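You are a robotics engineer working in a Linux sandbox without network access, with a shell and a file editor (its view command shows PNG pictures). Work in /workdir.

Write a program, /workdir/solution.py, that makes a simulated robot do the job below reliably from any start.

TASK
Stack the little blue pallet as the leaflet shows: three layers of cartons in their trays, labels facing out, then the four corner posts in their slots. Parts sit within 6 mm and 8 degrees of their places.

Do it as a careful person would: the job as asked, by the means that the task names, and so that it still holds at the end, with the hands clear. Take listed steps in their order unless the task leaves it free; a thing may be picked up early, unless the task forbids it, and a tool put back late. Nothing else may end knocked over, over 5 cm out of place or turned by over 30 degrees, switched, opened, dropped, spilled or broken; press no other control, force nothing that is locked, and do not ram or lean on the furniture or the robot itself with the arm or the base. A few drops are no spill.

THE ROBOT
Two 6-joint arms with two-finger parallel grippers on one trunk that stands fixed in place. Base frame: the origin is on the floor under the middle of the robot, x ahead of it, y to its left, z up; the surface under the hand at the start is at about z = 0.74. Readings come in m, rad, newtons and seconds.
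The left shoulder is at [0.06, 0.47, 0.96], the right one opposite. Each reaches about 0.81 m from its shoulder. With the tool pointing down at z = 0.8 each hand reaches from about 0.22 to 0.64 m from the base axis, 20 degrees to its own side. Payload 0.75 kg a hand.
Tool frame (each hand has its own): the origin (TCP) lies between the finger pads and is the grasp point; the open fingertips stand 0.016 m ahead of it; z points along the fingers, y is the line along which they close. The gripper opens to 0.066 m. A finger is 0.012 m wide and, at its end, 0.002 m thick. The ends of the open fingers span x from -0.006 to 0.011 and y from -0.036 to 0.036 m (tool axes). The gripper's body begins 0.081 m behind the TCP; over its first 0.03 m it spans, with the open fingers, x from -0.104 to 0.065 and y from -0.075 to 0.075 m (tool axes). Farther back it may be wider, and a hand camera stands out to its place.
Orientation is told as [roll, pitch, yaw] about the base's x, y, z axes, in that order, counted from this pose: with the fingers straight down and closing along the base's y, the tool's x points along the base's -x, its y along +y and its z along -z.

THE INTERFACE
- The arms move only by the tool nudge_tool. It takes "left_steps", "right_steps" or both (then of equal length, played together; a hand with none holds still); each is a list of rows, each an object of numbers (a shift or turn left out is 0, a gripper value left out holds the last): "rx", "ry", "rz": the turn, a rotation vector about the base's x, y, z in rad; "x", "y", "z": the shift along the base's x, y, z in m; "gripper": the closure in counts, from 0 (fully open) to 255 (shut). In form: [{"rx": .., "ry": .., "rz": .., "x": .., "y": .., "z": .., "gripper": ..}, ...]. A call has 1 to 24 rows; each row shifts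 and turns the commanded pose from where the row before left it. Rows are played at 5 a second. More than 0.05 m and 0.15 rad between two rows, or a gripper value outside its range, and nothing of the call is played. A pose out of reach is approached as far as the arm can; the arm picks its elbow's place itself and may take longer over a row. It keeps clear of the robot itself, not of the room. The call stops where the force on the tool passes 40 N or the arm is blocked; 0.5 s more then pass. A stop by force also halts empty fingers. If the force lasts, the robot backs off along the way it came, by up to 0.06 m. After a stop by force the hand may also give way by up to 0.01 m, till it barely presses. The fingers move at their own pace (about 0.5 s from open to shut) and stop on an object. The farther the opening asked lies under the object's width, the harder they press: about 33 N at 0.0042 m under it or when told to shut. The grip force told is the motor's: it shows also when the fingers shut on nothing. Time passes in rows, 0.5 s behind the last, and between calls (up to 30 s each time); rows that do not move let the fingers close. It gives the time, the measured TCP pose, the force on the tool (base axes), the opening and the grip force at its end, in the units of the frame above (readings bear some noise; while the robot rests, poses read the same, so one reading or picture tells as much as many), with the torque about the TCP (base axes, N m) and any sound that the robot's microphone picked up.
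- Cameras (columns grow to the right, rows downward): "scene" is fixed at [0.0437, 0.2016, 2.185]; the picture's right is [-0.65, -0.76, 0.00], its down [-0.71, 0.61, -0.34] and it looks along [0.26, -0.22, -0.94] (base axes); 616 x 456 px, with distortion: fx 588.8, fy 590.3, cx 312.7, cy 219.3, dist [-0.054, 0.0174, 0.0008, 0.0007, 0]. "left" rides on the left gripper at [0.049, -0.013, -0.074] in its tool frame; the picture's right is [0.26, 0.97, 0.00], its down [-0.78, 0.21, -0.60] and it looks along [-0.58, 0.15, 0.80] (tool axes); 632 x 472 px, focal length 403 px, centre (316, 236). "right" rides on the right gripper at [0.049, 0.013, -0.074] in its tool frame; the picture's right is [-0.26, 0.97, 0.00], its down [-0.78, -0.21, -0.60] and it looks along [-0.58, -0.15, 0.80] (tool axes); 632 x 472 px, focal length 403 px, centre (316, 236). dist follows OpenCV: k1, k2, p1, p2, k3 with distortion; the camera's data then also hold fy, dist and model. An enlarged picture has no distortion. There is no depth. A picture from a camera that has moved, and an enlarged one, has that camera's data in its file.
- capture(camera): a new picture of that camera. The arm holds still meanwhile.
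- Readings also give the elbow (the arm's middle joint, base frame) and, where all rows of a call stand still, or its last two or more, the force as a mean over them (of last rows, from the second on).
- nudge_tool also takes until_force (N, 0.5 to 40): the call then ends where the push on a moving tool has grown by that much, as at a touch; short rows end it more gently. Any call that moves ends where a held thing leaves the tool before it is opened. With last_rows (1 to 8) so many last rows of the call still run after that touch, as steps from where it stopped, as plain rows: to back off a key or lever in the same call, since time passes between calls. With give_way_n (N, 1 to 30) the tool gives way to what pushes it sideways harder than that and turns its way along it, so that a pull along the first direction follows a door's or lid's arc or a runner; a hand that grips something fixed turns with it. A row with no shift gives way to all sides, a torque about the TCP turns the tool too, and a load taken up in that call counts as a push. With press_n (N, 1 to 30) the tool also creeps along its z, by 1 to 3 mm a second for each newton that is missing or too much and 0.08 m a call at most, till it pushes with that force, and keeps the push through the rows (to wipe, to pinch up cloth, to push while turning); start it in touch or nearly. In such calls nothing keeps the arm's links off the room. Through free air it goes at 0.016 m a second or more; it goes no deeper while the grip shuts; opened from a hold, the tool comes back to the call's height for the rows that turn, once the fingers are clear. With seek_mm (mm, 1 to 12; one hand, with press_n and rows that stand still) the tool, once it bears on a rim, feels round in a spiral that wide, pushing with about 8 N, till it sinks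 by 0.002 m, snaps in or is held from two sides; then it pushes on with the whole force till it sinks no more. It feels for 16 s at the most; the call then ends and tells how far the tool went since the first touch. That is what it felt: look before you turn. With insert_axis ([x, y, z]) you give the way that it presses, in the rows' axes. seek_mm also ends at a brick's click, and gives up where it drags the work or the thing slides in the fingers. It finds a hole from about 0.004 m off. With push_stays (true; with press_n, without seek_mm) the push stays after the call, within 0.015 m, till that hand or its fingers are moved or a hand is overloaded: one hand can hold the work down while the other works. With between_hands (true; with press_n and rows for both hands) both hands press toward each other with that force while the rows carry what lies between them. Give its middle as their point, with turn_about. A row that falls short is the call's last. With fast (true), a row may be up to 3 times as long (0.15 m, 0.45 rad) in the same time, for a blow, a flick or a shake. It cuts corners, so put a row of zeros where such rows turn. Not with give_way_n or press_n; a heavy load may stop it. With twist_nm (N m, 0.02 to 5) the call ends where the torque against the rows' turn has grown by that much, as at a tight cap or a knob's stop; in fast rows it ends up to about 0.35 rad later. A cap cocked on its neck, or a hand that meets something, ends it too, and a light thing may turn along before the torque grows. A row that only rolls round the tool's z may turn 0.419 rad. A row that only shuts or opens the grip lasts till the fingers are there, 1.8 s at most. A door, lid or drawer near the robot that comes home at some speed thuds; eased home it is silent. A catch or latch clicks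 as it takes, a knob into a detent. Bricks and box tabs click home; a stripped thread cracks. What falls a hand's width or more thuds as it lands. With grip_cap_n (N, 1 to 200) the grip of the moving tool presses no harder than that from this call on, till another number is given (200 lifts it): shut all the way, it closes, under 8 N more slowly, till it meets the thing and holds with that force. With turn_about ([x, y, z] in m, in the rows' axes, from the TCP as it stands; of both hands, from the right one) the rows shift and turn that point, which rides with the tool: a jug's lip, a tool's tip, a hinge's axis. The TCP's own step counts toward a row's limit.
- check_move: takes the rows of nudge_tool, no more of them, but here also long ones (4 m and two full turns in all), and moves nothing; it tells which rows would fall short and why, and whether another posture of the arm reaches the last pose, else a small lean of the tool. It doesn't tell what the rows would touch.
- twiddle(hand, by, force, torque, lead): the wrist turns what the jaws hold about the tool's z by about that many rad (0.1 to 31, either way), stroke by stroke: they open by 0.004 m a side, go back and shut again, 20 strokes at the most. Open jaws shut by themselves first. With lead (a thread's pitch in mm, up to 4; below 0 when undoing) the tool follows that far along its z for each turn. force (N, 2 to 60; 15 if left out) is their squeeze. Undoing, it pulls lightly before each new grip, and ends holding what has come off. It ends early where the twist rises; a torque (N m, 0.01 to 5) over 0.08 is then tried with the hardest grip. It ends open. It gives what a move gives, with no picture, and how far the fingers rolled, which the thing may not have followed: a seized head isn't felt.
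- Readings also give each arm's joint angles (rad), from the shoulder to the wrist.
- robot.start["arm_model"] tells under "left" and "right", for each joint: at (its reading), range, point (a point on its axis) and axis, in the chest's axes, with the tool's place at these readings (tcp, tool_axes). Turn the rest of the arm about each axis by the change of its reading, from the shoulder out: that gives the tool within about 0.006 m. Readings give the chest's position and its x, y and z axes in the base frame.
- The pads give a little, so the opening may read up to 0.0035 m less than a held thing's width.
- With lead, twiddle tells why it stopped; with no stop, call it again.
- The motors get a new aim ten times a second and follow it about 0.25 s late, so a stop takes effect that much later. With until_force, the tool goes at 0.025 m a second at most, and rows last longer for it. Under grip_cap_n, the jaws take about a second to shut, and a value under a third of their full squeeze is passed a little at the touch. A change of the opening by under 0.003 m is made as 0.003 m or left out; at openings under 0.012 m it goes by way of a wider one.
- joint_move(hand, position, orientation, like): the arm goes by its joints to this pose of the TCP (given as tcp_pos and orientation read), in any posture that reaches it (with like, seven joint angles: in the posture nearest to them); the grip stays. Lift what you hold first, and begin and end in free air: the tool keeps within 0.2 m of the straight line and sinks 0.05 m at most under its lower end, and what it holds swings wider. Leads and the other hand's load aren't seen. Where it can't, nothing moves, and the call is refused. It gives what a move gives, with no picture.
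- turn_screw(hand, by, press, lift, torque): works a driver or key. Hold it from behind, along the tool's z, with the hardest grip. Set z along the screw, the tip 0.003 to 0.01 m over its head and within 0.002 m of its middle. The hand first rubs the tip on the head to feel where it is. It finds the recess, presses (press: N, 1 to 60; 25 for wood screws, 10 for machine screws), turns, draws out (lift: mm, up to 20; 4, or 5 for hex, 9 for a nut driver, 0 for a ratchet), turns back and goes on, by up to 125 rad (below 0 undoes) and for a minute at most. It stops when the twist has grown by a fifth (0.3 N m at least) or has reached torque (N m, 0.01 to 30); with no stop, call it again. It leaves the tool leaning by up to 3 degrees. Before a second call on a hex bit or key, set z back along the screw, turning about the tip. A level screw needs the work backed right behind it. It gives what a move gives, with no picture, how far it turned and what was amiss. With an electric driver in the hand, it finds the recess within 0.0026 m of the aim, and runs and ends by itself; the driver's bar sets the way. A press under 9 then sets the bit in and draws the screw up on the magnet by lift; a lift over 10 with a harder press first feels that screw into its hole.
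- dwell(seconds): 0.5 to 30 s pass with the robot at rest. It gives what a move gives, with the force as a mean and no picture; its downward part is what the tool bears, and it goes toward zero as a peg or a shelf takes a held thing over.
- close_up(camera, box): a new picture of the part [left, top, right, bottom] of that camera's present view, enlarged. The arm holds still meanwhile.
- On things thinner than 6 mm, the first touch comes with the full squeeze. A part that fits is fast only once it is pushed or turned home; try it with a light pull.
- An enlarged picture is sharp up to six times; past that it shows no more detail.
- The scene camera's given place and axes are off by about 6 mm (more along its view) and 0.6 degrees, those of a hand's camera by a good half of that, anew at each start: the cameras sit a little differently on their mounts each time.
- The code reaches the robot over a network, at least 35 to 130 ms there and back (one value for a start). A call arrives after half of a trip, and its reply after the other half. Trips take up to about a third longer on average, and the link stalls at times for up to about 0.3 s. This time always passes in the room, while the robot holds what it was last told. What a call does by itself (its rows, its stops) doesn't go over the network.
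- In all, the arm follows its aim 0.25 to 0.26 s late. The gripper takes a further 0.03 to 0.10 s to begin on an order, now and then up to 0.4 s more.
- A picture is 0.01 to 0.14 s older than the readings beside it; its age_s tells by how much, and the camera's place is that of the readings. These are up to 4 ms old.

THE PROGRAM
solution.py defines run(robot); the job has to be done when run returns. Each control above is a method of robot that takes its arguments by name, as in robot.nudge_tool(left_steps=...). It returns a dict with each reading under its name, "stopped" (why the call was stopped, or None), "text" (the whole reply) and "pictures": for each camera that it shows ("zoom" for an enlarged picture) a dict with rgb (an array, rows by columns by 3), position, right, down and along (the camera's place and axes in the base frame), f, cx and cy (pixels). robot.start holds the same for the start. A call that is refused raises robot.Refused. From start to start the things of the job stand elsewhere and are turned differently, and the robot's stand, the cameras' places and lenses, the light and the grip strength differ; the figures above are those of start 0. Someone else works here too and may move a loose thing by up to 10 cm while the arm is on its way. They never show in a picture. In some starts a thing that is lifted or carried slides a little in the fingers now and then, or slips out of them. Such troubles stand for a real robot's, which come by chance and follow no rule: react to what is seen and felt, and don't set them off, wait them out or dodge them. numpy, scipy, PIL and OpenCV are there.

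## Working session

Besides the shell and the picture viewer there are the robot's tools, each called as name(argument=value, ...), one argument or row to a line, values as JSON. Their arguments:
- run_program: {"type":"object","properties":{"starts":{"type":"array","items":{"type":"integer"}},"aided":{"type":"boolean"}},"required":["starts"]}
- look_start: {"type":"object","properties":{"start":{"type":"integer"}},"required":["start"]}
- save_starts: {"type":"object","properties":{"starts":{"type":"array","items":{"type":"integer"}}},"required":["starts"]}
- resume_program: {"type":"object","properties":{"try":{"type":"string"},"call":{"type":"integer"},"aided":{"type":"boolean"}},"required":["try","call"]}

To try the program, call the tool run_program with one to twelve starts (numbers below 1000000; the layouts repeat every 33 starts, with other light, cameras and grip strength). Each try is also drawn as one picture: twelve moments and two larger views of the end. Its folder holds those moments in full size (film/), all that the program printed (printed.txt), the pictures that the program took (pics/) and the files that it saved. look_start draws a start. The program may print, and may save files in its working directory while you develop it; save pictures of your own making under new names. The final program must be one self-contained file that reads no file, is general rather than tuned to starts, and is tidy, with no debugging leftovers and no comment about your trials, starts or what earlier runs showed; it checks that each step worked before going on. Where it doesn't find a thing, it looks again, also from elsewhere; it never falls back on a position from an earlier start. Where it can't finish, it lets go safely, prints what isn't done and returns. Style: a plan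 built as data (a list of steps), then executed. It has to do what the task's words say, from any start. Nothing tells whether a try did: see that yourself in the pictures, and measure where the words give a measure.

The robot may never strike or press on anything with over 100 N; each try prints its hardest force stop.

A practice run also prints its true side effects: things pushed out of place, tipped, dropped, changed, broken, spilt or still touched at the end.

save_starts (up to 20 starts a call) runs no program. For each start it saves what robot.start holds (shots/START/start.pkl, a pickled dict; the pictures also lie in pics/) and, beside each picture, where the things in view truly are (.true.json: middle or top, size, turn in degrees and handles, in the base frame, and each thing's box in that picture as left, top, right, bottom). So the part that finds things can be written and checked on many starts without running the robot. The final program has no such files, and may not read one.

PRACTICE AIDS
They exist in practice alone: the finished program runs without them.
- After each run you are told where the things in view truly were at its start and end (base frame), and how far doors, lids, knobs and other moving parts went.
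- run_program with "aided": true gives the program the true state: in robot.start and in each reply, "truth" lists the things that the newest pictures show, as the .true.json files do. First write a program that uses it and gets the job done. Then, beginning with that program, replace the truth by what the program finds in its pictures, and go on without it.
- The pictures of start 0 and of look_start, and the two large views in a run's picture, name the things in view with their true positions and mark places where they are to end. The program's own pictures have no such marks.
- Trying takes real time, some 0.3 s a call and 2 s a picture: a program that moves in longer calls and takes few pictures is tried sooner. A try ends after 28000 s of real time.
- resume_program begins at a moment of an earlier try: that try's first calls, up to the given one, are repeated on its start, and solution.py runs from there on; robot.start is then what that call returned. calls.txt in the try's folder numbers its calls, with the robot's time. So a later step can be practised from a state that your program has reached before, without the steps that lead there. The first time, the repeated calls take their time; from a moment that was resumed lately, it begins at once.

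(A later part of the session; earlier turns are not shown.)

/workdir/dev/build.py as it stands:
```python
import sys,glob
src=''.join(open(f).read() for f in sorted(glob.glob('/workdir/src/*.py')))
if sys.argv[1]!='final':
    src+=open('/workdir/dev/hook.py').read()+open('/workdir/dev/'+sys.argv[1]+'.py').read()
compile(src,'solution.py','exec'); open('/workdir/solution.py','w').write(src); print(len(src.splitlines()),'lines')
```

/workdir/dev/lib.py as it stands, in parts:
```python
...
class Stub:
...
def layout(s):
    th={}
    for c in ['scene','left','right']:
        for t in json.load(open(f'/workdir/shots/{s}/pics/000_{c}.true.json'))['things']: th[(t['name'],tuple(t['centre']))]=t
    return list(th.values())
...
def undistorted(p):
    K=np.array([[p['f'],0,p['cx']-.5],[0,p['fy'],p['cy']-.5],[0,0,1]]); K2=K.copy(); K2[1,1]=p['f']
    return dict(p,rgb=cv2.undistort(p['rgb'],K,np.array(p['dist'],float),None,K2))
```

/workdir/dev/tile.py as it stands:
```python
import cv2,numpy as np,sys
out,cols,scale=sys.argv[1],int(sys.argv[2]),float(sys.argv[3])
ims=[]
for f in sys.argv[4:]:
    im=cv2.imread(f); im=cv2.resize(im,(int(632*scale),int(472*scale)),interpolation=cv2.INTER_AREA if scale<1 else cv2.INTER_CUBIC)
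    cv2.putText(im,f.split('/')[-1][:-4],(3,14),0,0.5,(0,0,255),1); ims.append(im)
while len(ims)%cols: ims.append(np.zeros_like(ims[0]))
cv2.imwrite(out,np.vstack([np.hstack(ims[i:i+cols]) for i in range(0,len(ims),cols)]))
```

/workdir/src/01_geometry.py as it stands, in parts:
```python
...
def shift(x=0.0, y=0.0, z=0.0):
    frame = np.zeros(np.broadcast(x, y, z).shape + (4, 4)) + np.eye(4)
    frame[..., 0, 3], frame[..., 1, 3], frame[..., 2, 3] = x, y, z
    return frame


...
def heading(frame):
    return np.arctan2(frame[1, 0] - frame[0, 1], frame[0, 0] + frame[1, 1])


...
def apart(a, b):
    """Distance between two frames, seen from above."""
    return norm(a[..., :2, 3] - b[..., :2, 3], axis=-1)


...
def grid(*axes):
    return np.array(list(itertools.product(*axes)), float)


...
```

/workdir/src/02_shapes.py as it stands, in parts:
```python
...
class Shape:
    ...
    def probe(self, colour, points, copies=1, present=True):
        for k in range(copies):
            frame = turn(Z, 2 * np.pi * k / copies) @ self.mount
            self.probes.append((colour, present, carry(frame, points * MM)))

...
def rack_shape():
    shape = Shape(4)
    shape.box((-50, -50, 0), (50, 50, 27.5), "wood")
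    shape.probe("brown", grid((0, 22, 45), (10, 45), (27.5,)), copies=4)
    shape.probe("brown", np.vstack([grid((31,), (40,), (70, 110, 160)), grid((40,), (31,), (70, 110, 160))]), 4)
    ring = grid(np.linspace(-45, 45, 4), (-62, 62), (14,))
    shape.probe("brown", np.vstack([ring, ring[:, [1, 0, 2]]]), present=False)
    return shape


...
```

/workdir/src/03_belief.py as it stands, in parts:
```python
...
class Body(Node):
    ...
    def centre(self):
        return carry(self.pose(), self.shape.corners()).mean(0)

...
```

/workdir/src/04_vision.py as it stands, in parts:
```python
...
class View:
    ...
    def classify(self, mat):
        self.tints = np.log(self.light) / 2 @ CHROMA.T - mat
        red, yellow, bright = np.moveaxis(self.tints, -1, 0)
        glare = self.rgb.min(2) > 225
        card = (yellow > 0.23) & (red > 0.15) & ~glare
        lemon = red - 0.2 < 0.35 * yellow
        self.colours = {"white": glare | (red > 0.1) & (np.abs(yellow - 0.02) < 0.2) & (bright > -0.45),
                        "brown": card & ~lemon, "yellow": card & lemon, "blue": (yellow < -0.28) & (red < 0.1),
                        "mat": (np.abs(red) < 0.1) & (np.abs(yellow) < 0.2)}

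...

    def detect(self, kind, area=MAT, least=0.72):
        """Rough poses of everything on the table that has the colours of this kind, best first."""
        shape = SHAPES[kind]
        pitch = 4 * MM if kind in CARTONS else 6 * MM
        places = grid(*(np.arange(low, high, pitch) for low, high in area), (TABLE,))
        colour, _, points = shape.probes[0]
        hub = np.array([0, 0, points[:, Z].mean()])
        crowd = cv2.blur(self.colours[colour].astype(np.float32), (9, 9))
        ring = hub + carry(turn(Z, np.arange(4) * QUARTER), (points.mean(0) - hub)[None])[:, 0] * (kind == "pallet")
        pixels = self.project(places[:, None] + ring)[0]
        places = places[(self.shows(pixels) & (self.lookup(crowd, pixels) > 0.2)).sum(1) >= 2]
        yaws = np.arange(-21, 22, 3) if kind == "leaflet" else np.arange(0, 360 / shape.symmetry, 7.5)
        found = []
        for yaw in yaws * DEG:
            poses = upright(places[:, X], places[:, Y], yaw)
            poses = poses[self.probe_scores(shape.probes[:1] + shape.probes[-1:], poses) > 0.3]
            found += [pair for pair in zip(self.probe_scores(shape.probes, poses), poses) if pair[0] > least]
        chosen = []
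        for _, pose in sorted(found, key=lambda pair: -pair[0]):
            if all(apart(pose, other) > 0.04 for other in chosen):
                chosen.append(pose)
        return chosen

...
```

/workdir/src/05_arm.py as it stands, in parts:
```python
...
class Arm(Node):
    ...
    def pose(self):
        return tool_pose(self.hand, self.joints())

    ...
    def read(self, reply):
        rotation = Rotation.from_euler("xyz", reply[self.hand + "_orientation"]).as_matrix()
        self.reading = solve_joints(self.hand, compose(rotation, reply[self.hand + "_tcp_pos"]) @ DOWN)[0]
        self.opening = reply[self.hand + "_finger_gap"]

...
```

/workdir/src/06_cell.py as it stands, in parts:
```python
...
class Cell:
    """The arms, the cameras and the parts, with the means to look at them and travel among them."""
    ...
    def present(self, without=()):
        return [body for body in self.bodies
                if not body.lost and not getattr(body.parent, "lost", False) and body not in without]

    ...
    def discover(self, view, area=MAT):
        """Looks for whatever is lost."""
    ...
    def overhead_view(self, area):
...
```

View /workdir/tmp/t1.png

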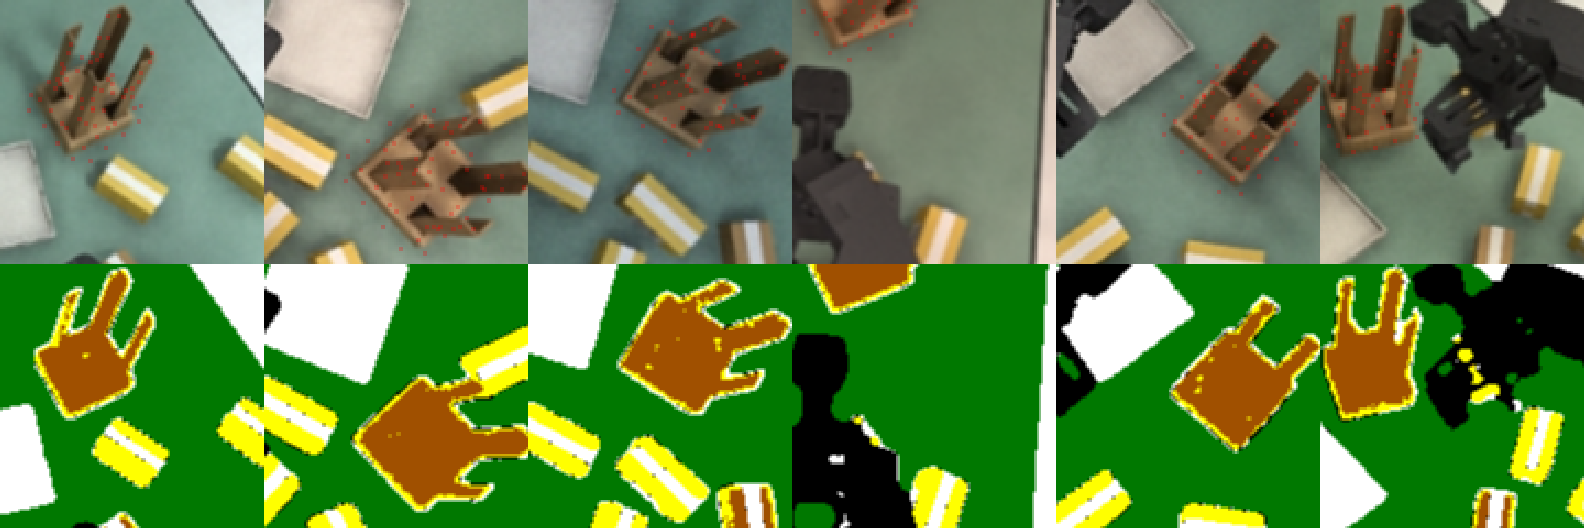

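```bash
cd /workdir; python - <<'E'
s=open('src/02_shapes.py').read()
s=s.replace('''shape.probe("brown", np.vstack([grid((31,)''','''shape.probe("card", np.vstack([grid((31,)''')
open('src/02_shapes.py','w').write(s)
s=open('src/04_vision.py').read()
s=s.replace('''"brown": card & ~lemon, "yellow": card & lemon, "blue": (yellow < -0.28) & (red < 0.1),
                        "mat": (np.abs(red) < 0.1) & (np.abs(yellow) < 0.2)}''','''"card": card, "brown": card & ~lemon, "yellow": card & lemon,
                        "blue": (yellow < -0.28) & (red < 0.1), "mat": (np.abs(red) < 0.1) & (np.abs(yellow) < 0.2)}''')
s=s.replace("least=0.72","least=0.68")
open('src/04_vision.py','w').write(s)
E
cat > tmp/a.py <<'E'
exec(open('dev/lib.py').read())
import json
out={}
for s in range(33):
    r=Stub(s); cell=Cell(r); _STATE['cell']=cell
    r.close_up=lambda **k:{'pictures':{'zoom':undistorted(r.start['pictures']['scene'])}}
    v=cell.overhead_view(MAT); cell.discover(v); th=layout(s)
    E=[]
    for b in cell.present():
        if b.kind in('pallet','tray','brown','yellow'):
            t=min(th,key=lambda t:norm(b.centre()-t['centre'])); E.append(b.centre()-t['centre'])
    d=np.median(E,0); v.hidden[:]=0
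    g=v.detect('rack',((.4,.8),(-.6,-.2)),.2); rk=cell.rack.pose() if not cell.rack.lost else g[0] if g else shift()
    rk=shift(*-d)@rk; lf=shift(*-d)@cell.leaflet.pose(); out[s]=dict(rack=rk,leaflet=lf,ok=(not cell.rack.lost,not cell.leaflet.lost))
    print(s,len(E),'worst %.0f'%(norm(E-d,axis=1).max()*1000),out[s]['ok'],rk[:2,3],'%.0f'%(heading(rk)/DEG),'dist %.3f'%apart(rk,SHOULDERS['right']),lf[:2,3])
pickle.dump(out,open('tmp/racks.pkl','wb'))
E
OMP_NUM_THREADS=1 timeout 500 python tmp/a.py; python dev/build.py x1
```

```text
0 10 worst 2 (False, True) [ 0.63 -0.51] 0 dist 0.570 [ 0.76 -0.05]
1 10 worst 4 (False, True) [ 0.55 -0.42] 60 dist 0.492 [ 0.69 -0.05]
2 8 worst 7 (True, False) [ 0.61 -0.36] 6 dist 0.564 [-0.02  0.  ]
3 7 worst 2 (True, True) [ 0.55 -0.34] -5 dist 0.505 [0.71 0.03]
4 9 worst 3 (True, True) [ 0.54 -0.3 ] -5 dist 0.512 [0.71 0.01]
5 12 worst 2 (True, True) [ 0.63 -0.4 ] -4 dist 0.571 [0.75 0.1 ]
6 8 worst 5 (False, True) [ 0.61 -0.34] 15 dist 0.564 [0.74 0.08]
7 6 worst 2 (True, True) [ 0.62 -0.4 ] -0 dist 0.567 [ 0.72 -0.08]
8 9 worst 3 (False, True) [ 0.53 -0.4 ] 0 dist 0.471 [0.72 0.01]
9 8 worst 1 (True, True) [ 0.52 -0.47] -12 dist 0.459 [ 0.75 -0.11]
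10 5 worst 4 (False, True) [ 0.51 -0.41] 68 dist 0.454 [ 0.72 -0.12]
11 10 worst 1 (True, True) [ 0.55 -0.36] -5 dist 0.499 [ 0.71 -0.  ]
12 12 worst 3 (True, True) [ 0.61 -0.42] -0 dist 0.553 [ 0.76 -0.05]
13 8 worst 2 (True, True) [ 0.6  -0.32] 14 dist 0.555 [0.72 0.04]
14 9 worst 5 (True, True) [ 0.56 -0.38] -9 dist 0.510 [0.72 0.04]
15 11 worst 21 (True, True) [ 0.7  -0.34] 31 dist 0.656 [0.76 0.04]
16 9 worst 4 (True, True) [ 0.52 -0.37] -3 dist 0.472 [0.71 0.03]
17 9 worst 5 (False, True) [ 0.56 -0.34] 7 dist 0.522 [0.69 0.07]
18 9 worst 5 (True, True) [ 0.55 -0.3 ] -1 dist 0.520 [0.71 0.02]
19 8 worst 6 (True, True) [ 0.6  -0.46] -2 dist 0.536 [ 0.77 -0.05]
20 8 worst 5 (True, True) [ 0.45 -0.38] -18 dist 0.403 [0.69 0.03]
21 11 worst 3 (True, True) [ 0.59 -0.36] -11 dist 0.543 [0.74 0.1 ]
22 12 worst 3 (True, True) [ 0.54 -0.47] -13 dist 0.479 [ 0.72 -0.05]
23 9 worst 2 (True, True) [ 0.55 -0.27] -2 dist 0.527 [0.7  0.04]
24 6 worst 1 (False, True) [ 0.55 -0.38] 15 dist 0.495 [ 0.7  -0.02]
25 9 worst 6 (False, True) [ 0.54 -0.42] 0 dist 0.482 [0.68 0.11]
26 7 worst 38 (True, True) [ 0.56 -0.35] 2 dist 0.514 [0.69 0.03]
27 10 worst 2 (True, True) [ 0.65 -0.38] -24 dist 0.597 [0.72 0.04]
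28 9 worst 4 (True, True) [ 0.61 -0.41] -0 dist 0.556 [ 0.74 -0.13]
29 5 worst 3 (True, True) [ 0.6  -0.36] 13 dist 0.551 [ 0.68 -0.03]
30 12 worst 49 (True, False) [ 0.55 -0.29] 5 dist 0.527 [-0.  0.]
31 9 worst 6 (True, True) [ 0.62 -0.29] 23 dist 0.588 [0.73 0.15]
32 6 worst 2 (True, True) [ 0.63 -0.32] -9 dist 0.591 [0.77 0.1 ]
1191 lines
```

run_program(
  starts=[2,7],
  aided=true,
)

```text
start 2: the program ran to its end; ended at 23 s after 8 calls; force stops 0; side effects: none; picture: runs/012_start2/film.png
truly, at the start (base frame, m): model pallet middle [0.458, -0.019, 0.755], turned -81.0 degrees; layer tray middle [0.576, 0.186, 0.747], turned -85.0 degrees; small carton middle [0.43, -0.183, 0.76], turned -95.0 degrees; small carton middle [0.338, -0.193, 0.76], turned -170.0 degrees; small carton middle [0.449, 0.43, 0.76], turned -149.0 degrees; small carton middle [0.303, 0.465, 0.76], turned -146.0 degrees; layer tray middle [0.564, -0.202, 0.747], turned -90.0 degrees; small carton middle [0.557, -0.459, 0.76], turned -179.0 degrees; small carton middle [0.373, -0.398, 0.76], turned 178.0 degrees; small carton middle [0.434, -0.295, 0.76], turned -88.0 degrees; small carton middle [0.317, -0.293, 0.76], turned 169.0 degrees; layer tray middle [0.633, 0.367, 0.747], turned -75.0 degrees; small carton middle [0.425, 0.141, 0.76], turned -108.0 degrees; small carton middle [0.394, 0.28, 0.76], turned 152.0 degrees; small carton middle [0.623, -0.024, 0.76], turned 122.0 degrees; small carton middle [0.336, 0.136, 0.76], turned -92.0 degrees
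truly, at the end (base frame, m): model pallet middle [0.458, -0.019, 0.755], turned -81.0 degrees; layer tray middle [0.576, 0.186, 0.747], turned -85.0 degrees; small carton middle [0.43, -0.183, 0.76], turned -95.0 degrees; small carton middle [0.338, -0.193, 0.76], turned -170.0 degrees; small carton middle [0.449, 0.43, 0.76], turned -149.0 degrees; small carton middle [0.303, 0.465, 0.76], turned -146.0 degrees; layer tray middle [0.564, -0.202, 0.747], turned -90.0 degrees; small carton middle [0.557, -0.459, 0.76], turned -179.0 degrees; small carton middle [0.373, -0.398, 0.76], turned 178.0 degrees; small carton middle [0.434, -0.295, 0.76], turned -88.0 degrees; small carton middle [0.317, -0.293, 0.76], turned 169.0 degrees; layer tray middle [0.633, 0.367, 0.747], turned -75.0 degrees; small carton middle [0.425, 0.141, 0.76], turned -108.0 degrees; small carton middle [0.394, 0.28, 0.76], turned 152.0 degrees; small carton middle [0.623, -0.024, 0.76], turned 122.0 degrees; small carton middle [0.336, 0.136, 0.76], turned -92.0 degrees
Traceback (most recent call last):
  File "solution.py", line 1179, in devrun
    try: body(_Robot(robot))
         ~~~~^^^^^^^^^^^^^^^
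  File "solution.py", line 1187, in body
    cell.calibrate(arm)
    ~~~~~~~~~~~~~~^^^^^
  File "solution.py", line 1074, in calibrate
    raise GiveUp(f"the {arm.hand} camera does not find the pallet")
<run_path>.GiveUp: the left camera does not find the pallet

real 39 s, cpu 18 s, 4 pictures

start 7: the program ran to its end; ended at 95 s after 44 calls; force stops 0; side effects: none; picture: runs/012_start7/film.png
truly, at the start (base frame, m): model pallet middle [0.51, -0.022, 0.755], turned -99.0 degrees; layer tray middle [0.571, 0.208, 0.747], turned -88.0 degrees; small carton middle [0.502, -0.46, 0.76], turned 92.0 degrees; small carton middle [0.342, 0.004, 0.76], turned -53.0 degrees; small carton middle [0.466, 0.41, 0.76], turned -80.0 degrees; small carton middle [0.37, 0.398, 0.76], turned 98.0 degrees; layer tray middle [0.595, -0.209, 0.747], turned -86.0 degrees; small carton middle [0.46, -0.315, 0.76], turned 49.0 degrees; small carton middle [0.386, -0.527, 0.76], turned -151.0 degrees; small carton middle [0.352, -0.384, 0.76], turned 135.0 degrees; small carton middle [0.356, -0.249, 0.76], turned -74.0 degrees; layer tray middle [0.65, 0.408, 0.747], turned 23.0 degrees; small carton middle [0.43, 0.246, 0.76], turned -101.0 degrees; small carton middle [0.337, 0.218, 0.76], turned 43.0 degrees; small carton middle [0.42, 0.137, 0.76], turned -90.0 degrees; small carton middle [0.304, 0.112, 0.76], turned -3.0 degrees
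truly, at the end (base frame, m): model pallet middle [0.51, -0.022, 0.755], turned -99.0 degrees; layer tray middle [0.571, 0.208, 0.747], turned -88.0 degrees; small carton middle [0.502, -0.46, 0.76], turned 92.0 degrees; small carton middle [0.342, 0.004, 0.76], turned -53.0 degrees; small carton middle [0.466, 0.41, 0.76], turned -80.0 degrees; small carton middle [0.37, 0.398, 0.76], turned 98.0 degrees; layer tray middle [0.595, -0.209, 0.747], turned -86.0 degrees; small carton middle [0.46, -0.315, 0.76], turned 49.0 degrees; small carton middle [0.386, -0.527, 0.76], turned -151.0 degrees; small carton middle [0.352, -0.384, 0.76], turned 135.0 degrees; small carton middle [0.356, -0.249, 0.76], turned -74.0 degrees; layer tray middle [0.65, 0.408, 0.747], turned 23.0 degrees; small carton middle [0.43, 0.246, 0.76], turned -101.0 degrees; small carton middle [0.337, 0.218, 0.76], turned 43.0 degrees; small carton middle [0.42, 0.137, 0.76], turned -90.0 degrees; small carton middle [0.304, 0.112, 0.76], turned -3.0 degrees
real 104 s, cpu 14 s, 20 pictures
```

```bash
cd /workdir; grep -v '^.\{13,15\} \{3,5\}\(brown\|yellow\|tray\).* ok sh' runs/012_start7/log.txt | cut -c1-230 | tail -n +18; echo; grep -v '^.\{11,15\} \{3,5\}\(brown\|yellow\|tray\).* ok sh' runs/012_start2/log.txt | head -30| cut -c1-200; python dev/tile.py tmp/t1.png 2 1.2 runs/012_start2/v00[1-4].jpg
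```

```text
   9.8 c5     brown15   ok sh 1.00 su 1.00 L 630 chi  0.0 [-2.99 -0.45 -0.33  0.01 -0.    1.  ]
   9.8 c5     brown16   ok sh 0.91 su 0.82 L 630 chi  0.1 [-7.16 -0.8  -0.15 -0.04  0.01  2.42]
   9.8 c5     brown17   ok sh 0.91 su 0.77 L 537 chi  0.0 [-1.67  0.52 -0.3   0.01 -0.01  0.06]
   9.8 c5     pallet0   ok sh 0.83 su 0.57 L 1859 chi  0.2 [ 0.12 -0.13 -0.14 -0.02  0.02  0.01]
   9.8 c5     brown17   ok sh 0.91 su 0.77 L 537 chi  0.0 [-0.01  0.04 -0.25  0.01 -0.01  0.01]
   9.8 c5     brown10   ok sh 0.89 su 0.77 L 595 chi  0.0 [ 0.03  0.04 -0.31  0.02 -0.03 -0.01]
   9.8 c5     yellow8   ok sh 0.92 su 0.75 L 595 chi  0.0 [ 0.06  0.07 -0.42  0.05  0.    0.  ]
   9.8 c5     brown13   ok sh 0.77 su 0.69 L 550 chi  0.0 [ 0.01  0.01 -0.08 -0.02 -0.    0.01]
   9.8 c5     post19    ok sh 0.72 su 0.70 L 316 chi  0.4 [ 0.21 -0.36  0.14  0.53  0.08  0.95]
   9.8 c5     brown11   ok sh 1.00 su 1.00 L 512 chi  0.0 [ 0.01  0.   -0.05 -0.   -0.02  0.01]
   9.8 c5     yellow9   ok sh 1.00 su 1.00 L 512 chi  0.0 [ 0.09 -0.   -0.28  0.02 -0.02  0.01]
   9.8 c5     yellow7   ok sh 0.96 su 0.79 L 507 chi  0.0 [ 0.05 -0.11 -0.38 -0.02 -0.03 -0.  ]
   9.8 c5     post20    ok sh 0.89 su 0.83 L 530 chi  1.9 [-1.21 -0.87  0.07 -0.07 -0.77 -1.13]
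   9.8 c5     leaflet1  ok sh 1.00 su 1.00 L 1608 chi  0.2 [-0.18  0.02  0.59 -0.03 -0.02 -0.03]
   9.8 c5     post18    ok sh 0.86 su 0.70 L 530 chi  0.9 [ 0.22 -0.6   0.12  0.21  0.71  1.5 ]
   9.8 c5     brown12   ok sh 0.91 su 0.77 L 550 chi  0.0 [ 0.08 -0.04 -0.23 -0.02 -0.01  0.02]
   9.8 c5     post21    ok sh 1.00 su 1.00 L 360 chi  0.6 [ 0.01  0.28  0.26 -0.77  0.    0.3 ]
   9.8 c5     tray4     ok sh 0.84 su 0.69 L 987 chi  0.0 [-0.05  0.01  0.16 -0.02 -0.   -0.  ]
   9.8 c5     yellow6   ok sh 1.00 su 1.00 L 602 chi  0.0 [-0.03 -0.12 -0.31  0.04 -0.02 -0.  ]
   9.8 c5     brown14   ok sh 1.00 su 1.00 L 630 chi  0.0 [ 0.05  0.06 -0.22 -0.01  0.01  0.02]
   9.8 c5     brown15   ok sh 1.00 su 1.00 L 630 chi  0.0 [-0.04  0.02 -0.08 -0.01  0.01 -0.01]
   9.8 c5     tray3     ok sh 0.98 su 0.93 L 1128 chi  0.0 [ 0.08  0.04 -0.14  0.   -0.   -0.02]
   9.8 c5     rack2     ok sh 0.96 su 0.86 L 490 chi  0.1 [-0.23  0.01  0.1  -0.   -0.    0.03]
   9.8 c5     brown16   ok sh 0.91 su 0.82 L 630 chi  0.0 [-0.03  0.02 -0.08 -0.03  0.01 -0.  ]
   9.8 c5     tray5     ok sh 0.87 su 0.67 L 1128 chi  0.1 [ 0.02 -0.12  0.01  0.02  0.01 -0.1 ]
   9.8 c6 VIEW 2 cam scene
   9.8 c6     pallet0   ok sh 0.98 su 0.87 L 1859 chi  1.4 [ 0.29 -0.02 -0.35  0.12  0.03 -0.05]
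   9.8 c6     brown17   ok sh 0.89 su 0.65 L 506 chi  0.4 [ 0.12  0.13  0.08 -0.06  0.01 -0.02]
   9.8 c6     brown10   ok sh 0.89 su 0.67 L 618 chi  0.2 [ 0.08  0.17 -0.21 -0.02  0.    0.01]
   9.8 c6     yellow8   ok sh 0.93 su 0.66 L 618 chi  1.1 [-0.16  0.31 -0.29 -0.03 -0.04 -0.05]
   9.8 c6     brown13   ok sh 0.90 su 0.69 L 631 chi  2.1 [-0.73  0.16 -0.02 -0.07 -0.01  0.  ]
   9.8 c6     post19    ok sh 0.77 su 0.77 L 346 chi  1.2 [ 0.24 -0.38  0.06  0.33 -0.14 -0.81]
   9.8 c6     brown11   ok sh 0.94 su 0.86 L 658 chi  0.3 [ 0.2   0.02 -0.09  0.04 -0.01 -0.08]
   9.8 c6     yellow9   ok sh 0.95 su 0.86 L 534 chi  0.5 [ 0.06  0.19 -0.29 -0.02 -0.04 -0.01]
   9.8 c6     yellow7   ok sh 0.94 su 0.75 L 573 chi  0.7 [ 0.65 -0.12 -0.13 -0.04  0.01  0.  ]
   9.8 c6     leaflet1  ok sh 1.00 su 1.00 L 885 chi  1.1 [ 0.29  0.16  0.4  -0.06 -0.02 -0.01]
   9.8 c6     post18    ok sh 0.96 su 0.81 L 538 chi  1.1 [ 0.01 -0.14  0.03 -0.3   0.12 -0.92]
   9.8 c6     brown12   ok sh 0.85 su 0.65 L 632 chi  2.1 [ 0.67  0.    0.01  0.05  0.03 -0.01]
   9.8 c6     tray4     ok sh 0.95 su 0.88 L 1147 chi  0.5 [ 0.24 -0.21 -0.33  0.02  0.06 -0.02]
   9.8 c6     brown14   ok sh 0.82 su 0.66 L 191 chi  0.3 [ 0.08  0.13  0.01 -0.01 -0.02 -0.2 ]
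   9.8 c6     brown15   ok sh 0.95 su 0.84 L 632 chi  0.7 [-0.19  0.21  0.01 -0.05  0.01 -0.13]
   9.8 c6     tray3     ok sh 0.87 su 0.85 L 1147 chi  0.4 [ 0.21 -0.03 -0.34 -0.03  0.07  0.01]
   9.8 c6     rack2     ok sh 0.93 su 0.74 L 430 chi  1.6 [ 0.1   0.48  0.22 -0.02  0.03 -0.06]
   9.8 c6     brown16   ok sh 0.94 su 0.84 L 632 chi  1.0 [-0.3   0.25 -0.1  -0.08 -0.02 -0.19]
   9.8 c6     tray5     ok sh 0.95 su 0.90 L 1149 chi  0.8 [ 0.48  0.04 -0.55 -0.01  0.15  0.02]
   9.8 c7 VIEW 3 cam scene
   9.8 c7     pallet0   ok sh 0.97 su 0.85 L 1830 chi  0.4 [ 0.14  0.01 -0.11  0.07  0.   -0.01]
   9.8 c7     brown17   ok sh 0.91 su 0.66 L 493 chi  0.1 [-0.05  0.01  0.11 -0.05 -0.   -0.02]
   9.8 c7     yellow8   ok sh 0.87 su 0.65 L 618 chi  0.3 [-0.03  0.13 -0.2  -0.01 -0.03 -0.  ]
   9.8 c7     post19    ok sh 0.80 su 0.79 L 341 chi  0.2 [ 0.01 -0.05  0.02  0.09 -0.06 -0.24]
   9.8 c7     yellow9   ok sh 0.93 su 0.79 L 534 chi  0.1 [ 0.04  0.01 -0.19 -0.   -0.03  0.03]
   9.8 c7     yellow7   ok sh 0.97 su 0.86 L 573 chi  0.1 [ 0.09 -0.06 -0.06 -0.02  0.01  0.01]
   9.8 c7     post20    ok sh 0.92 su 0.78 L 579 chi  0.8 [-0.43 -0.34 -0.04 -0.11 -0.05  0.21]
   9.8 c7     leaflet1  ok sh 1.00 su 1.00 L 635 chi  0.3 [ 0.13 -0.08  0.15 -0.02 -0.01 -0.03]
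   9.8 c7     post18    ok sh 0.92 su 0.59 L 579 chi  0.2 [ 0.05 -0.06 -0.02 -0.09  0.   -0.25]
   9.8 c7     post21    ok sh 1.00 su 1.00 L 390 chi  0.5 [-0.17  0.07 -0.01  0.03 -0.1  -0.34]
   9.8 c7     tray4     ok sh 0.95 su 0.85 L 1148 chi  0.1 [ 0.09 -0.07 -0.24  0.01  0.04  0.  ]
   9.8 c7     yellow6   ok sh 1.00 su 1.00 L 573 chi  0.1 [ 0.08 -0.03 -0.05  0.05  0.01 -0.12]
   9.8 c7     brown14   ok sh 0.95 su 0.84 L 631 chi  0.3 [ 0.1   0.13  0.02 -0.03 -0.02  0.11]
   9.8 c7     rack2     ok sh 0.94 su 0.77 L 539 chi  0.3 [0.04 0.14 0.13 0.01 0.02 0.03]
   9.8 c8 VIEW 4 cam scene
   9.8 c8     pallet0   ok sh 1.00 su 1.00 L 1039 chi  0.2 [ 0.01  0.1  -0.03  0.07  0.01  0.01]
   9.8 c8     brown17   ok sh 0.89 su 0.65 L 519 chi  0.0 [-0.02 -0.05  0.02 -0.03 -0.   -0.02]
   9.8 c8     brown10   ok sh 0.91 su 0.67 L 618 chi  0.0 [-0.02  0.03 -0.13 -0.01 -0.01 -0.01]
   9.8 c8     brown13   ok sh 0.90 su 0.69 L 631 chi  0.2 [-0.15 -0.03 -0.02 -0.04 -0.    0.05]
   9.8 c8     brown11   ok sh 0.94 su 0.86 L 658 chi  0.1 [ 0.02  0.05 -0.05  0.04 -0.03 -0.05]
   9.8 c8     brown12   ok sh 0.86 su 0.68 L 631 chi  0.2 [ 0.13  0.06 -0.05  0.02 -0.    0.01]
   9.8 c8     brown15   ok sh 0.95 su 0.84 L 632 chi  0.2 [-0.1   0.02  0.03 -0.05  0.01  0.07]
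   9.8 c8     tray3     ok sh 0.88 su 0.76 L 1147 chi  0.2 [ 0.01  0.03 -0.21 -0.01  0.04 -0.  ]
   9.8 c8     brown16   ok sh 0.95 su 0.84 L 631 chi  0.2 [-0.08 -0.05 -0.   -0.07  0.01 -0.02]
   9.8 c8     tray5     ok sh 0.94 su 0.85 L 1148 chi  0.3 [ 0.07  0.   -0.27  0.02  0.08 -0.01]
   9.8 c8 pallet0    [498.81 -23.55 755.04] 81.3 err [-11.19  -1.55   0.04] yaw 0.3
   9.8 c8 leaflet1   [782.97 -82.31 870.04] -2.1 
   9.8 c8 rack2      [ 610.93 -403.82  753.79] -0.8 
   9.8 c8 tray3      [560.29 207.66 746.95] 1.5 err [-10.71  -0.34  -0.05] yaw -0.5
   9.8 c8 tray4      [ 583.58 -210.21  746.97] 4.2 err [-11.42  -1.21  -0.03] yaw 0.2
   9.8 c8 tray5      [638.98 407.31 746.95] 22.7 err [-11.02  -0.69  -0.05] yaw -0.3
   9.8 c8 yellow6    [ 374.11 -529.47  759.99] 29.1 err [-11.89  -2.47  -0.01] yaw 0.1 label 0.6 ok
   9.8 c8 yellow7    [ 448.47 -317.56  759.97] 48.9 err [-11.53  -2.56  -0.03] yaw -0.1 label 0.0 ?
   9.8 c8 yellow8    [ 345.13 -251.17  759.96] -73.6 err [-10.87  -2.17  -0.04] yaw 0.4 label 0.0 ?
   9.8 c8 yellow9    [ 340.21 -386.15  759.97] -45.2 err [-11.79  -2.15  -0.03] yaw -0.2 label 0.0 ?
   9.8 c8 brown10    [292.96 111.65 759.98] -2.8 err [-11.04  -0.35  -0.02] yaw 0.2 label 0.0 ?
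   9.8 c8 brown11    [325.91 217.77 759.99] 43.1 err [-11.09  -0.23  -0.01] yaw 0.1 label 0.0 ?
   9.8 c8 brown12    [419.71 245.64 759.97] 78.6 err [-10.29  -0.36  -0.03] yaw -0.4 label 0.0 ?
   9.8 c8 brown13    [409.37 136.55 759.98] -90.1 err [-10.63  -0.45  -0.02] yaw -0.1 label 0.0 ?
   9.8 c8 brown14    [ 490.22 -461.88  759.98] -88.3 err [-11.78  -1.88  -0.02] yaw -0.3 label 0.0 ?
   9.8 c8 brown15    [359.66 398.33 759.99] -81.7 err [-10.34   0.33  -0.01] yaw 0.3 label 0.0 ?
   9.8 c8 brown16    [455.46 409.99 759.98] -80.4 err [-10.54  -0.01  -0.02] yaw -0.4 label 0.0 ?
   9.8 c8 brown17    [330.7    3.32 760.  ] -52.7 err [-11.3   -0.68  -0.  ] yaw 0.3 label 0.0 ?
   9.8 c8 post18     [ 642.69 -375.37  830.26] -0.4 
   9.8 c8 post19     [ 582.95 -373.69  829.97] 88.9 
   9.8 c8 post20     [ 582.93 -433.24  830.05] 178.2 
   9.8 c8 post21     [ 641.82 -434.61  830.21] -90.6 
   9.8 c8 left off [0. 0. 0. 0. 0. 0.] +- [2.2 2.2 2.2 2.2 2.2 2.2] mount [ 0. -0.  0.  0.  0. -0.] +- [4.  4.  4.  0.4 0.4 0.4] lag [0. 0. 0. 0. 0. 0. 0. 0. 0. 0. 0. 0.]
   9.8 c8 right off [0. 0. 0. 0. 0. 0.] +- [2.2 2.2 2.2 2.2 2.2 2.2] mount [-0. -0.  0.  0. -0.  0.] +- [4.  4.  4.  0.4 0.4 0.4] lag [0. 0. 0. 0. 0. 0. 0. 0. 0. 0. 0. 0.]
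  22.4 c10 VIEW 5 cam left
  22.4 c10     pallet0   ok sh 0.99 su 0.97 L 1926 chi  0.7 [-0.06 -6.72  3.9   0.04 -0.02  0.3 ]
  22.4 c10     brown13   ok sh 1.00 su 1.00 L 333 chi  0.6 [ 0.29  0.04 -0.33  0.05  0.    0.01]
  22.4 c10     brown10   ok sh 0.95 su 0.76 L 224 chi  0.4 [-0.12 -0.22  0.13 -0.07  0.08 -0.02]
  22.4 c10     tray3     ok sh 1.00 su 1.00 L 432 chi  1.1 [ 0.26 -0.11  0.69  0.11 -0.13 -0.05]
  22.4 c10     tray4     ok sh 1.00 su 1.00 L 547 chi  0.6 [ 0.24 -0.05 -0.11  0.11 -0.01 -0.02]
  25.6 c12 VIEW 6 cam left
  25.6 c12     pallet0   ok sh 0.97 su 0.65 L 1825 chi  2.0 [-3.22 -3.04 -0.46  0.04  0.09 -0.13]
  25.6 c12     brown17   ok sh 0.94 su 0.73 L 345 chi  0.8 [-0.18 -0.18  0.26 -0.03  0.01 -0.14]
  25.6 c12     brown12   ok sh 1.00 su 1.00 L 121 chi  0.5 [ 0.09 -0.26  0.2   0.02 -0.04  0.07]
  25.6 c12     tray3     ok sh 1.00 su 1.00 L 1268 chi  1.5 [ 0.43  0.02 -0.04  0.06  0.05 -0.05]
  25.6 c12     tray5     ok sh 1.00 su 1.00 L 508 chi  0.4 [ 0.14 -0.11  0.15  0.03 -0.07  0.05]
  29.2 c14 VIEW 7 cam left
  29.2 c14     tray3     ok sh 1.00 su 1.00 L 955 chi  3.0 [ 0.17 -1.13 -1.06 -0.13  0.26 -0.03]
  34.0 c16 VIEW 8 cam left
  34.0 c16     tray5     ok sh 1.00 su 1.00 L 999 chi  9.7 [ 6.56  3.57 -3.28  0.2   0.09 -0.11]
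  34.0 c16     brown16   ok sh 1.00 su 1.00 L 178 chi  2.1 [ 0.31 -0.53  0.54 -0.01  0.02  0.06]
  34.0 c16     tray3     ok sh 0.96 su 0.70 L 395 chi  0.8 [-0.06 -0.11 -0.18 -0.03 -0.1   0.08]
  38.0 c18 VIEW 9 cam left
  38.0 c18     pallet0   ok sh 0.96 su 0.57 L 1900 chi  2.0 [-0.29 -0.35  0.77  0.03  0.11  0.09]
  38.0 c18     brown17   ok sh 0.94 su 0.73 L 315 chi  0.3 [-0.03 -0.1   0.16 -0.02 -0.   -0.06]
  38.0 c18     brown13   ok sh 0.95 su 0.71 L 163 chi  0.7 [-0.08 -0.2   0.03  0.02 -0.06  0.  ]
  38.0 c18     brown12   ok sh 1.00 su 1.00 L 125 chi  0.0 [-0.   -0.04 -0.   -0.01 -0.    0.02]
  38.0 c18     tray3     ok sh 0.99 su 0.97 L 1151 chi  0.8 [ 0.18  0.03 -0.23 -0.05  0.05 -0.02]
  38.0 c18     tray5     ok sh 0.94 su 0.81 L 254 chi  0.5 [-0.1   0.11 -0.12  0.05 -0.05  0.06]
  40.7 c20 VIEW 10 cam left
  40.7 c20     brown10   ok sh 0.99 su 0.96 L 582 chi  2.5 [ 0.33 -1.1   0.06 -0.02  0.08 -0.  ]
  40.7 c20     brown11   ok sh 0.96 su 0.89 L 607 chi  1.1 [ 0.07 -0.02 -0.43  0.01  0.12 -0.07]
  40.7 c20     brown12   ok sh 1.00 su 1.00 L 533 chi  1.3 [-0.05  0.02 -0.36  0.11 -0.01  0.14]
  40.7 c20     brown15   ok sh 0.93 su 0.55 L 699 chi  0.4 [-0.03  0.15 -0.06 -0.04  0.08  0.05]
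  40.7 c20     brown16   ok sh 0.91 su 0.65 L 642 chi  2.1 [ 0.09  0.16 -0.48 -0.03  0.06 -0.03]
  43.7 c22 VIEW 11 cam left
  43.7 c22     brown12   ok sh 0.98 su 0.92 L 587 chi  0.7 [-0.28 -0.04 -0.18 -0.    0.04 -0.09]
  43.7 c22     brown13   ok sh 0.94 su 0.78 L 331 chi  0.5 [ 0.15 -0.14 -0.02  0.02  0.06  0.06]
  43.7 c22     brown16   ok sh 0.98 su 0.90 L 418 chi  3.6 [-0.15  0.69 -0.01 -0.05  0.03 -0.1 ]
  43.7 c22     brown11   ok sh 0.98 su 0.92 L 325 chi  1.3 [-0.34  0.01  0.15  0.01  0.03 -0.08]
  43.7 c22     brown15   ok sh 0.97 su 0.91 L 665 chi  0.2 [-0.06 -0.09  0.03  0.01  0.03 -0.03]
  43.7 c22     brown10   ok sh 0.83 su 0.45 L 599 chi  1.1 [-0.17 -0.12  0.12  0.03  0.12  0.15]
  45.9 c24 VIEW 12 cam left
  45.9 c24     brown13   ok sh 1.00 su 1.00 L 599 chi  4.1 [-0.44 -0.68  0.28 -0.01 -0.05 -0.03]
  45.9 c24     brown12   ok sh 0.95 su 0.82 L 357 chi  0.9 [ 0.09  0.11 -0.08 -0.01  0.11 -0.1 ]
  45.9 c24     brown11   ok sh 0.96 su 0.83 L 617 chi  1.7 [ 0.07  0.19  0.27 -0.04  0.1  -0.03]
  45.9 c24     brown10   ok sh 0.99 su 0.86 L 560 chi  0.9 [-0.12  0.06  0.21 -0.04  0.   -0.09]
  45.9 c24     brown17   ok sh 0.99 su 0.96 L 437 chi  0.6 [-0.06 -0.15  0.2   0.04  0.02  0.  ]
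  55.2 c27 VIEW 13 cam right
  55.2 c27     pallet0   ok sh 0.97 su 0.88 L 1941 chi  5.1 [-7.48  1.   -5.18  0.76  2.02  3.18]
  55.2 c27     brown17   ok sh 0.95 su 0.72 L 397 chi  0.8 [ 0.12 -0.26  0.76 -0.18  0.12  0.12]
  55.2 c27     tray4     ok sh 1.00 su 1.00 L 298 chi  0.7 [-0.03 -0.27  0.39 -0.06 -0.07 -0.1 ]
  55.2 c27     brown13   ok sh 0.96 su 0.87 L 384 chi  0.3 [-0.02 -0.01  0.32 -0.03  0.1   0.04]
  55.2 c27     tray3     ok sh 0.90 su 0.75 L 1343 chi  0.9 [ 0.14  0.04  0.18  0.18 -0.04 -0.06]
  55.2 c27     brown12   ok sh 0.98 su 0.91 L 571 chi  1.0 [-0.08  0.13 -0.31 -0.06  0.01  0.01]
  55.2 c27     brown16   ok sh 0.96 su 0.91 L 655 chi  2.0 [ 0.02 -0.29 -0.44 -0.04 -0.03  0.08]
  55.2 c27     tray5     ok sh 0.85 su 0.73 L 1381 chi  2.0 [ 0.17 -0.14  0.19  0.22 -0.06 -0.02]
  59.5 c29 VIEW 14 cam right
  59.5 c29     pallet0   ok sh 0.98 su 0.83 L 1663 chi  2.0 [-2.52 -2.43  0.68  0.13  0.28 -0.24]
  59.5 c29     brown17   ok sh 0.94 su 0.79 L 607 chi  0.5 [-0.1   0.11 -0.4   0.06 -0.04  0.01]
  59.5 c29     brown13   ok sh 0.95 su 0.71 L 368 chi  0.3 [-0.09  0.03  0.17 -0.05  0.03 -0.01]
  67.1 c32 VIEW 15 cam right
  67.1 c32     rack2     NO sh 0.75 su 0.18 L 430 chi  7.8 [-0.62  3.03  0.5   0.07  0.32 -0.17]
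  67.1 c32     rack2     ok sh 0.93 su 0.70 L 430 chi  5.6 [-1.12  3.04  3.02  0.11 -0.07 -0.34]
  67.1 c32     post20    ok sh 0.67 su 0.41 L 275 chi  9.5 [-1.42  2.22  0.81  1.06  0.77 -0.09]
  67.1 c32     post19    ok sh 0.69 su 0.29 L 385 chi  1.7 [-0.11 -1.1  -0.16 -0.13  0.14 -1.78]
  67.1 c32     post21    ok sh 0.91 su 0.79 L 175 chi  2.0 [-0.51 -0.04  0.62  0.17 -0.16  0.12]
  67.1 c32     brown14   ok sh 1.00 su 1.00 L 321 chi 28.9 [-3.35 -4.59 -0.75 -0.22  0.07 -0.21]
  67.1 c32     post18    ok sh 0.87 su 0.71 L 145 chi  1.7 [-0.84  0.69  0.27  0.02  0.15 -0.18]
  72.5 c34 VIEW 16 cam right
  72.5 c34     tray4     ok sh 0.98 su 0.96 L 1161 chi 12.7 [ 1.57  2.58  0.86  0.14 -0.09 -0.04]
  72.5 c34     pallet0   ok sh 0.92 su 0.64 L 1616 chi  1.4 [ 0.2  -0.22  0.23  0.1   0.09 -0.03]
  72.5 c34     leaflet1  ok sh 0.81 su 0.51 L 501 chi  4.2 [-0.04  0.46  0.6   0.15 -0.13  0.21]
  72.5 c34     brown13   ok sh 0.98 su 0.97 L 610 chi  0.8 [-0.01 -0.14  0.3  -0.07 -0.01  0.02]
  72.5 c34     tray3     ok sh 0.91 su 0.56 L 681 chi  1.8 [-0.13 -0.04 -0.4   0.07  0.08 -0.03]
  72.5 c34     brown12   ok sh 1.00 su 1.00 L 132 chi  0.4 [0.05 0.01 0.18 0.01 0.   0.02]
  72.5 c34     brown11   ok sh 1.00 su 1.00 L 134 chi  0.2 [-0.06  0.05  0.11  0.03  0.01  0.  ]
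  77.2 c36 VIEW 17 cam right
  77.2 c36     pallet0   ok sh 0.98 su 0.85 L 1692 chi 15.0 [-2.32  0.56 -1.02 -0.05  0.07 -0.25]
  77.2 c36     brown17   ok sh 1.00 su 1.00 L 428 chi  1.5 [-0.26  0.15 -0.22 -0.05 -0.05 -0.03]
  77.2 c36     tray4     ok sh 0.96 su 0.88 L 643 chi 15.6 [-0.3  -0.69  1.5  -0.31 -0.25 -0.17]
  83.9 c39 VIEW 18 cam right
  83.9 c39     yellow6   ok sh 1.00 su 1.00 L 585 chi  9.3 [ 1.95  0.02  0.36 -0.03 -0.01 -0.02]
  83.9 c39     pallet0   NO sh 0.23 su 0.12 L 1015 chi  2.3 [-0.22 -0.79 -0.66 -0.04 -0.02 -0.06]
  83.9 c39     brown14   ok sh 1.00 su 1.00 L 217 chi  3.3 [ 0.44  0.68 -0.04  0.05 -0.   -0.19]
  83.9 c39     yellow9   ok sh 0.98 su 0.94 L 668 chi  0.3 [-0.12  0.04 -0.17  0.03 -0.04 -0.06]
  83.9 c39     yellow7   ok sh 0.98 su 0.93 L 673 chi  0.5 [ 0.24 -0.03 -0.06 -0.02 -0.01  0.08]
  83.9 c39     yellow8   ok sh 0.98 su 0.92 L 583 chi  0.2 [ 0.03 -0.01 -0.18  0.    0.02  0.01]
  83.9 c39     tray4     ok sh 0.81 su 0.55 L 546 chi  1.0 [ 0.27 -0.19 -0.01  0.04 -0.04 -0.09]
  83.9 c39     brown17   ok sh 0.82 su 0.68 L 679 chi  0.7 [-0.12 -0.21 -0.19  0.02  0.03  0.  ]
  83.9 c39     brown10   ok sh 0.76 su 0.68 L 511 chi  0.1 [-0.1  -0.03 -0.   -0.04  0.02 -0.  ]
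  83.9 c39     brown13   ok sh 0.95 su 0.89 L 554 chi  0.2 [ 0.   -0.04 -0.15 -0.02 -0.01 -0.  ]
  83.9 c39     brown11   ok sh 0.80 su 0.65 L 537 chi  0.1 [-0.04  0.04  0.06  0.   -0.01  0.03]
  83.9 c39     brown12   ok sh 0.90 su 0.79 L 324 chi  0.1 [-0.01  0.02  0.09  0.    0.02 -0.  ]
  83.9 c39     brown15   ok sh 0.83 su 0.55 L 172 chi  0.6 [-0.02 -0.04 -0.27  0.    0.02 -0.01]
  88.3 c41 VIEW 19 cam right
  88.3 c41     yellow8   ok sh 1.00 su 1.00 L 501 chi  5.8 [ 0.52  0.88 -0.64  0.07 -0.1  -0.1 ]
  88.3 c41     yellow9   ok sh 1.00 su 1.00 L 315 chi  0.6 [ 0.03 -0.21  0.16  0.03 -0.    0.01]
  94.7 c44 VIEW 20 cam right
  94.7 c44     brown14   ok sh 0.96 su 0.83 L 582 chi  2.1 [0.73 0.13 0.38 0.05 0.02 0.04]
  94.7 c44     post20    NO sh 0.48 su 0.24 L 163 chi  3.6 [ 0.59 -0.65  0.23  0.08 -0.06  0.48]
  94.7 c44     post19    ok sh 0.91 su 0.81 L 420 chi  0.5 [ 0.03 -0.28  0.03 -0.05  0.1  -0.76]
  94.7 c44     post21    ok sh 0.83 su 0.28 L 272 chi  1.1 [-0.31 -0.02  0.06  0.02 -0.13  0.18]
  94.7 c44     rack2     ok sh 0.74 su 0.63 L 524 chi  4.4 [-0.06 -0.1   0.92  0.03 -0.06 -0.2 ]
  94.7 c44     post18    ok sh 0.97 su 0.92 L 268 chi  1.2 [ 0.05  0.04  0.24 -0.21 -0.16 -0.03]
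  94.7 c44 pallet0    [513.75 -17.64 755.02] 82.0 err [3.75 4.36 0.02] yaw 1.0
  94.7 c44 leaflet1   [798.91 -73.01 870.68] -1.2 
  94.7 c44 rack2      [ 630.68 -395.9   754.96] -0.3 
  94.7 c44 tray3      [572.94 214.44 746.45] 2.2 err [ 1.94  6.44 -0.55] yaw 0.2
  94.7 c44 tray4      [ 601.16 -203.57  747.08] 4.8 err [6.16 5.43 0.08] yaw 0.8
  94.7 c44 tray5      [649.44 415.32 746.66] 23.4 err [-0.56  7.32 -0.34] yaw 0.4
  94.7 c44 yellow6    [ 395.12 -524.31  760.08] 29.7 err [9.12 2.69 0.08] yaw 0.7 label 2.6 ok
  94.7 c44 yellow7    [ 466.97 -311.98  760.01] 49.6 err [6.97 3.02 0.01] yaw 0.6 label -1.3 ok
  94.7 c44 yellow8    [ 362.83 -246.92  759.72] -72.9 err [ 6.83  2.08 -0.28] yaw 1.1 label -2.0 ok
  94.7 c44 yellow9    [ 359.38 -381.75  760.04] -44.6 err [7.38 2.25 0.04] yaw 0.4 label 2.9 ok
  94.7 c44 brown10    [306.2  114.72 759.92] -2.0 err [ 2.2   2.72 -0.08] yaw 1.0 label -2.9 ok
  94.7 c44 brown11    [337.81 221.21 759.8 ] 43.7 err [ 0.81  3.21 -0.2 ] yaw 0.7 label -7.1 ok
  94.7 c44 brown12    [431.27 250.35 759.74] 79.4 err [ 1.27  4.35 -0.26] yaw 0.4 label 2.6 ok
  94.7 c44 brown13    [422.27 141.15 759.72] -89.4 err [ 2.27  4.15 -0.28] yaw 0.6 label -2.0 ok
  94.7 c44 brown14    [ 510.36 -455.72  760.  ] -87.8 err [ 8.36  4.28 -0.  ] yaw 0.2 label 2.0 ok
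  94.7 c44 brown15    [369.43 402.19 759.78] -81.0 err [-0.57  4.19 -0.22] yaw 1.0 label 1.5 ok
  94.7 c44 brown16    [465.17 415.26 759.61] -79.7 err [-0.83  5.26 -0.39] yaw 0.3 label -2.4 ok
  94.7 c44 brown17    [345.13   7.06 759.85] -52.1 err [ 3.13  3.06 -0.15] yaw 0.9 label -2.6 ok
  94.7 c44 post18     [ 660.94 -366.52  832.  ] -0.1 
  94.7 c44 post19     [ 602.18 -366.25  831.19] 87.1 
  94.7 c44 post20     [ 603.15 -426.39  831.98] 178.5 
  94.7 c44 post21     [ 660.98 -425.74  832.85] -89.8 
  94.7 c44 left off [-0.84 -0.08  0.22  0.25 -0.06 -0.42] +- [0.05 0.08 0.12 0.06 0.09 0.4 ] mount [ 2.23  2.57  4.49 -0.2  -0.05  0.02] +- [0.43 0.39 0.32 0.06 0.24 0.31] lag [-0.04 -0.09  0.31  0.02  0.16  0.11  0.04 -0.22 -0.06
  94.7 c44 right off [ 0.35  0.06 -0.14  0.57 -2.25  2.53] +- [0.05 0.08 0.1  0.06 0.08 0.4 ] mount [ 1.17 -1.89 -0.57  0.26 -0.07  0.09] +- [0.42 0.26 0.3  0.06 0.24 0.32] lag [-0.02 -0.07  0.23 -0.14 -0.05  0.06 -0.04 -0.12  0.1

   9.5 c5 VIEW 1 cam scene
   9.5 c5     leaflet1  ok sh 0.66 su 0.52 L 837 chi  0.0 [ 5.32 -2.56 -0.76 -0.04  0.01  1.95]
   9.5 c5     leaflet1  ok sh 0.75 su 0.52 L 1217 chi  0.7 [ 5.79  2.74  0.77  0.19 -0.04  0.19]
   9.5 c6 VIEW 2 cam scene
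   9.5 c6     leaflet1  ok sh 0.73 su 0.51 L 1133 chi  0.6 [-0.03  0.22  0.3   0.11 -0.05 -0.09]
   9.5 c7 VIEW 3 cam scene
   9.5 c7     leaflet1  ok sh 0.70 su 0.52 L 712 chi  0.1 [-0.02 -0.01  0.06  0.05 -0.01 -0.05]
   9.5 c8 VIEW 4 cam scene
   9.5 c8     brown16   NO sh 0.19 su 0.17 L 525 chi  0.2 [ 8.58  6.75 -0.04  0.    0.03  8.34]
   9.5 c8     leaflet1  ok sh 1.00 su 1.00 L 564 chi  0.2 [ 0.    0.06  0.1   0.05 -0.04  0.01]
   9.5 c8 pallet0   LOST [ 0.    0.   15.01] 0.0 
   9.5 c8 leaflet1   [812.86  36.27 869.68] -0.6 
   9.5 c8 rack2     LOST [-0.    0.   13.75] 0.0 
   9.5 c8 tray3      [593.31 178.19 746.91] 4.0 err [17.31 -7.81 -0.09] yaw -1.0
   9.5 c8 tray4      [652.42 358.32 746.98] 13.7 err [19.42 -8.68 -0.02] yaw -1.3
   9.5 c8 tray5     LOST [0. 0. 7.] 0.0 
   9.5 c8 yellow6    [ 382.68 -404.48  759.99] -2.4 err [ 9.68 -6.48 -0.01] yaw -0.4 label 1.2 ok
   9.5 c8 yellow7    [ 327.43 -298.31  760.  ] -11.6 err [10.43 -5.31  0.  ] yaw -0.6 label 2.2 ok
   9.5 c8 yellow8   LOST [ 0.  0. 20.] 0.0 
   9.5 c8 yellow9   LOST [ 0.  0. 20.] 0.0 
   9.5 c8 brown10    [468.39 423.77 760.  ] 29.7 err [19.39 -6.23 -0.  ] yaw -1.3 label 1.2 ok
   9.5 c8 brown11    [322.97 461.62 760.  ] 33.5 err [19.97 -3.38 -0.  ] yaw -0.5 label 1.3 ok
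   9.5 c8 brown12    [440.9  135.66 759.99] 71.7 err [15.9  -5.34 -0.01] yaw -0.3 label 0.0 ?
   9.5 c8 brown13    [351.83 132.17 760.  ] -92.5 err [15.83 -3.83 -0.  ] yaw -0.5 label -1.3 ok
   9.5 c8 brown14    [638.36 -32.91 760.  ] -59.3 err [15.36 -8.91 -0.  ] yaw -1.3 label 4.3 ok
   9.5 c8 brown15    [412.01 275.32 760.04] -28.4 err [18.01 -4.68  0.04] yaw -0.4 label 3.3 ok
   9.5 c8 brown16   LOST [ 0.  0. 20.] 0.0 
   9.5 c8 brown17   LOST [ 0.  0. 20.] 0.0 
   9.5 c8 post18     [30. 30. 90.] 0.0 
   9.5 c8 post19     [-30.  30.  90.] 90.0 
```

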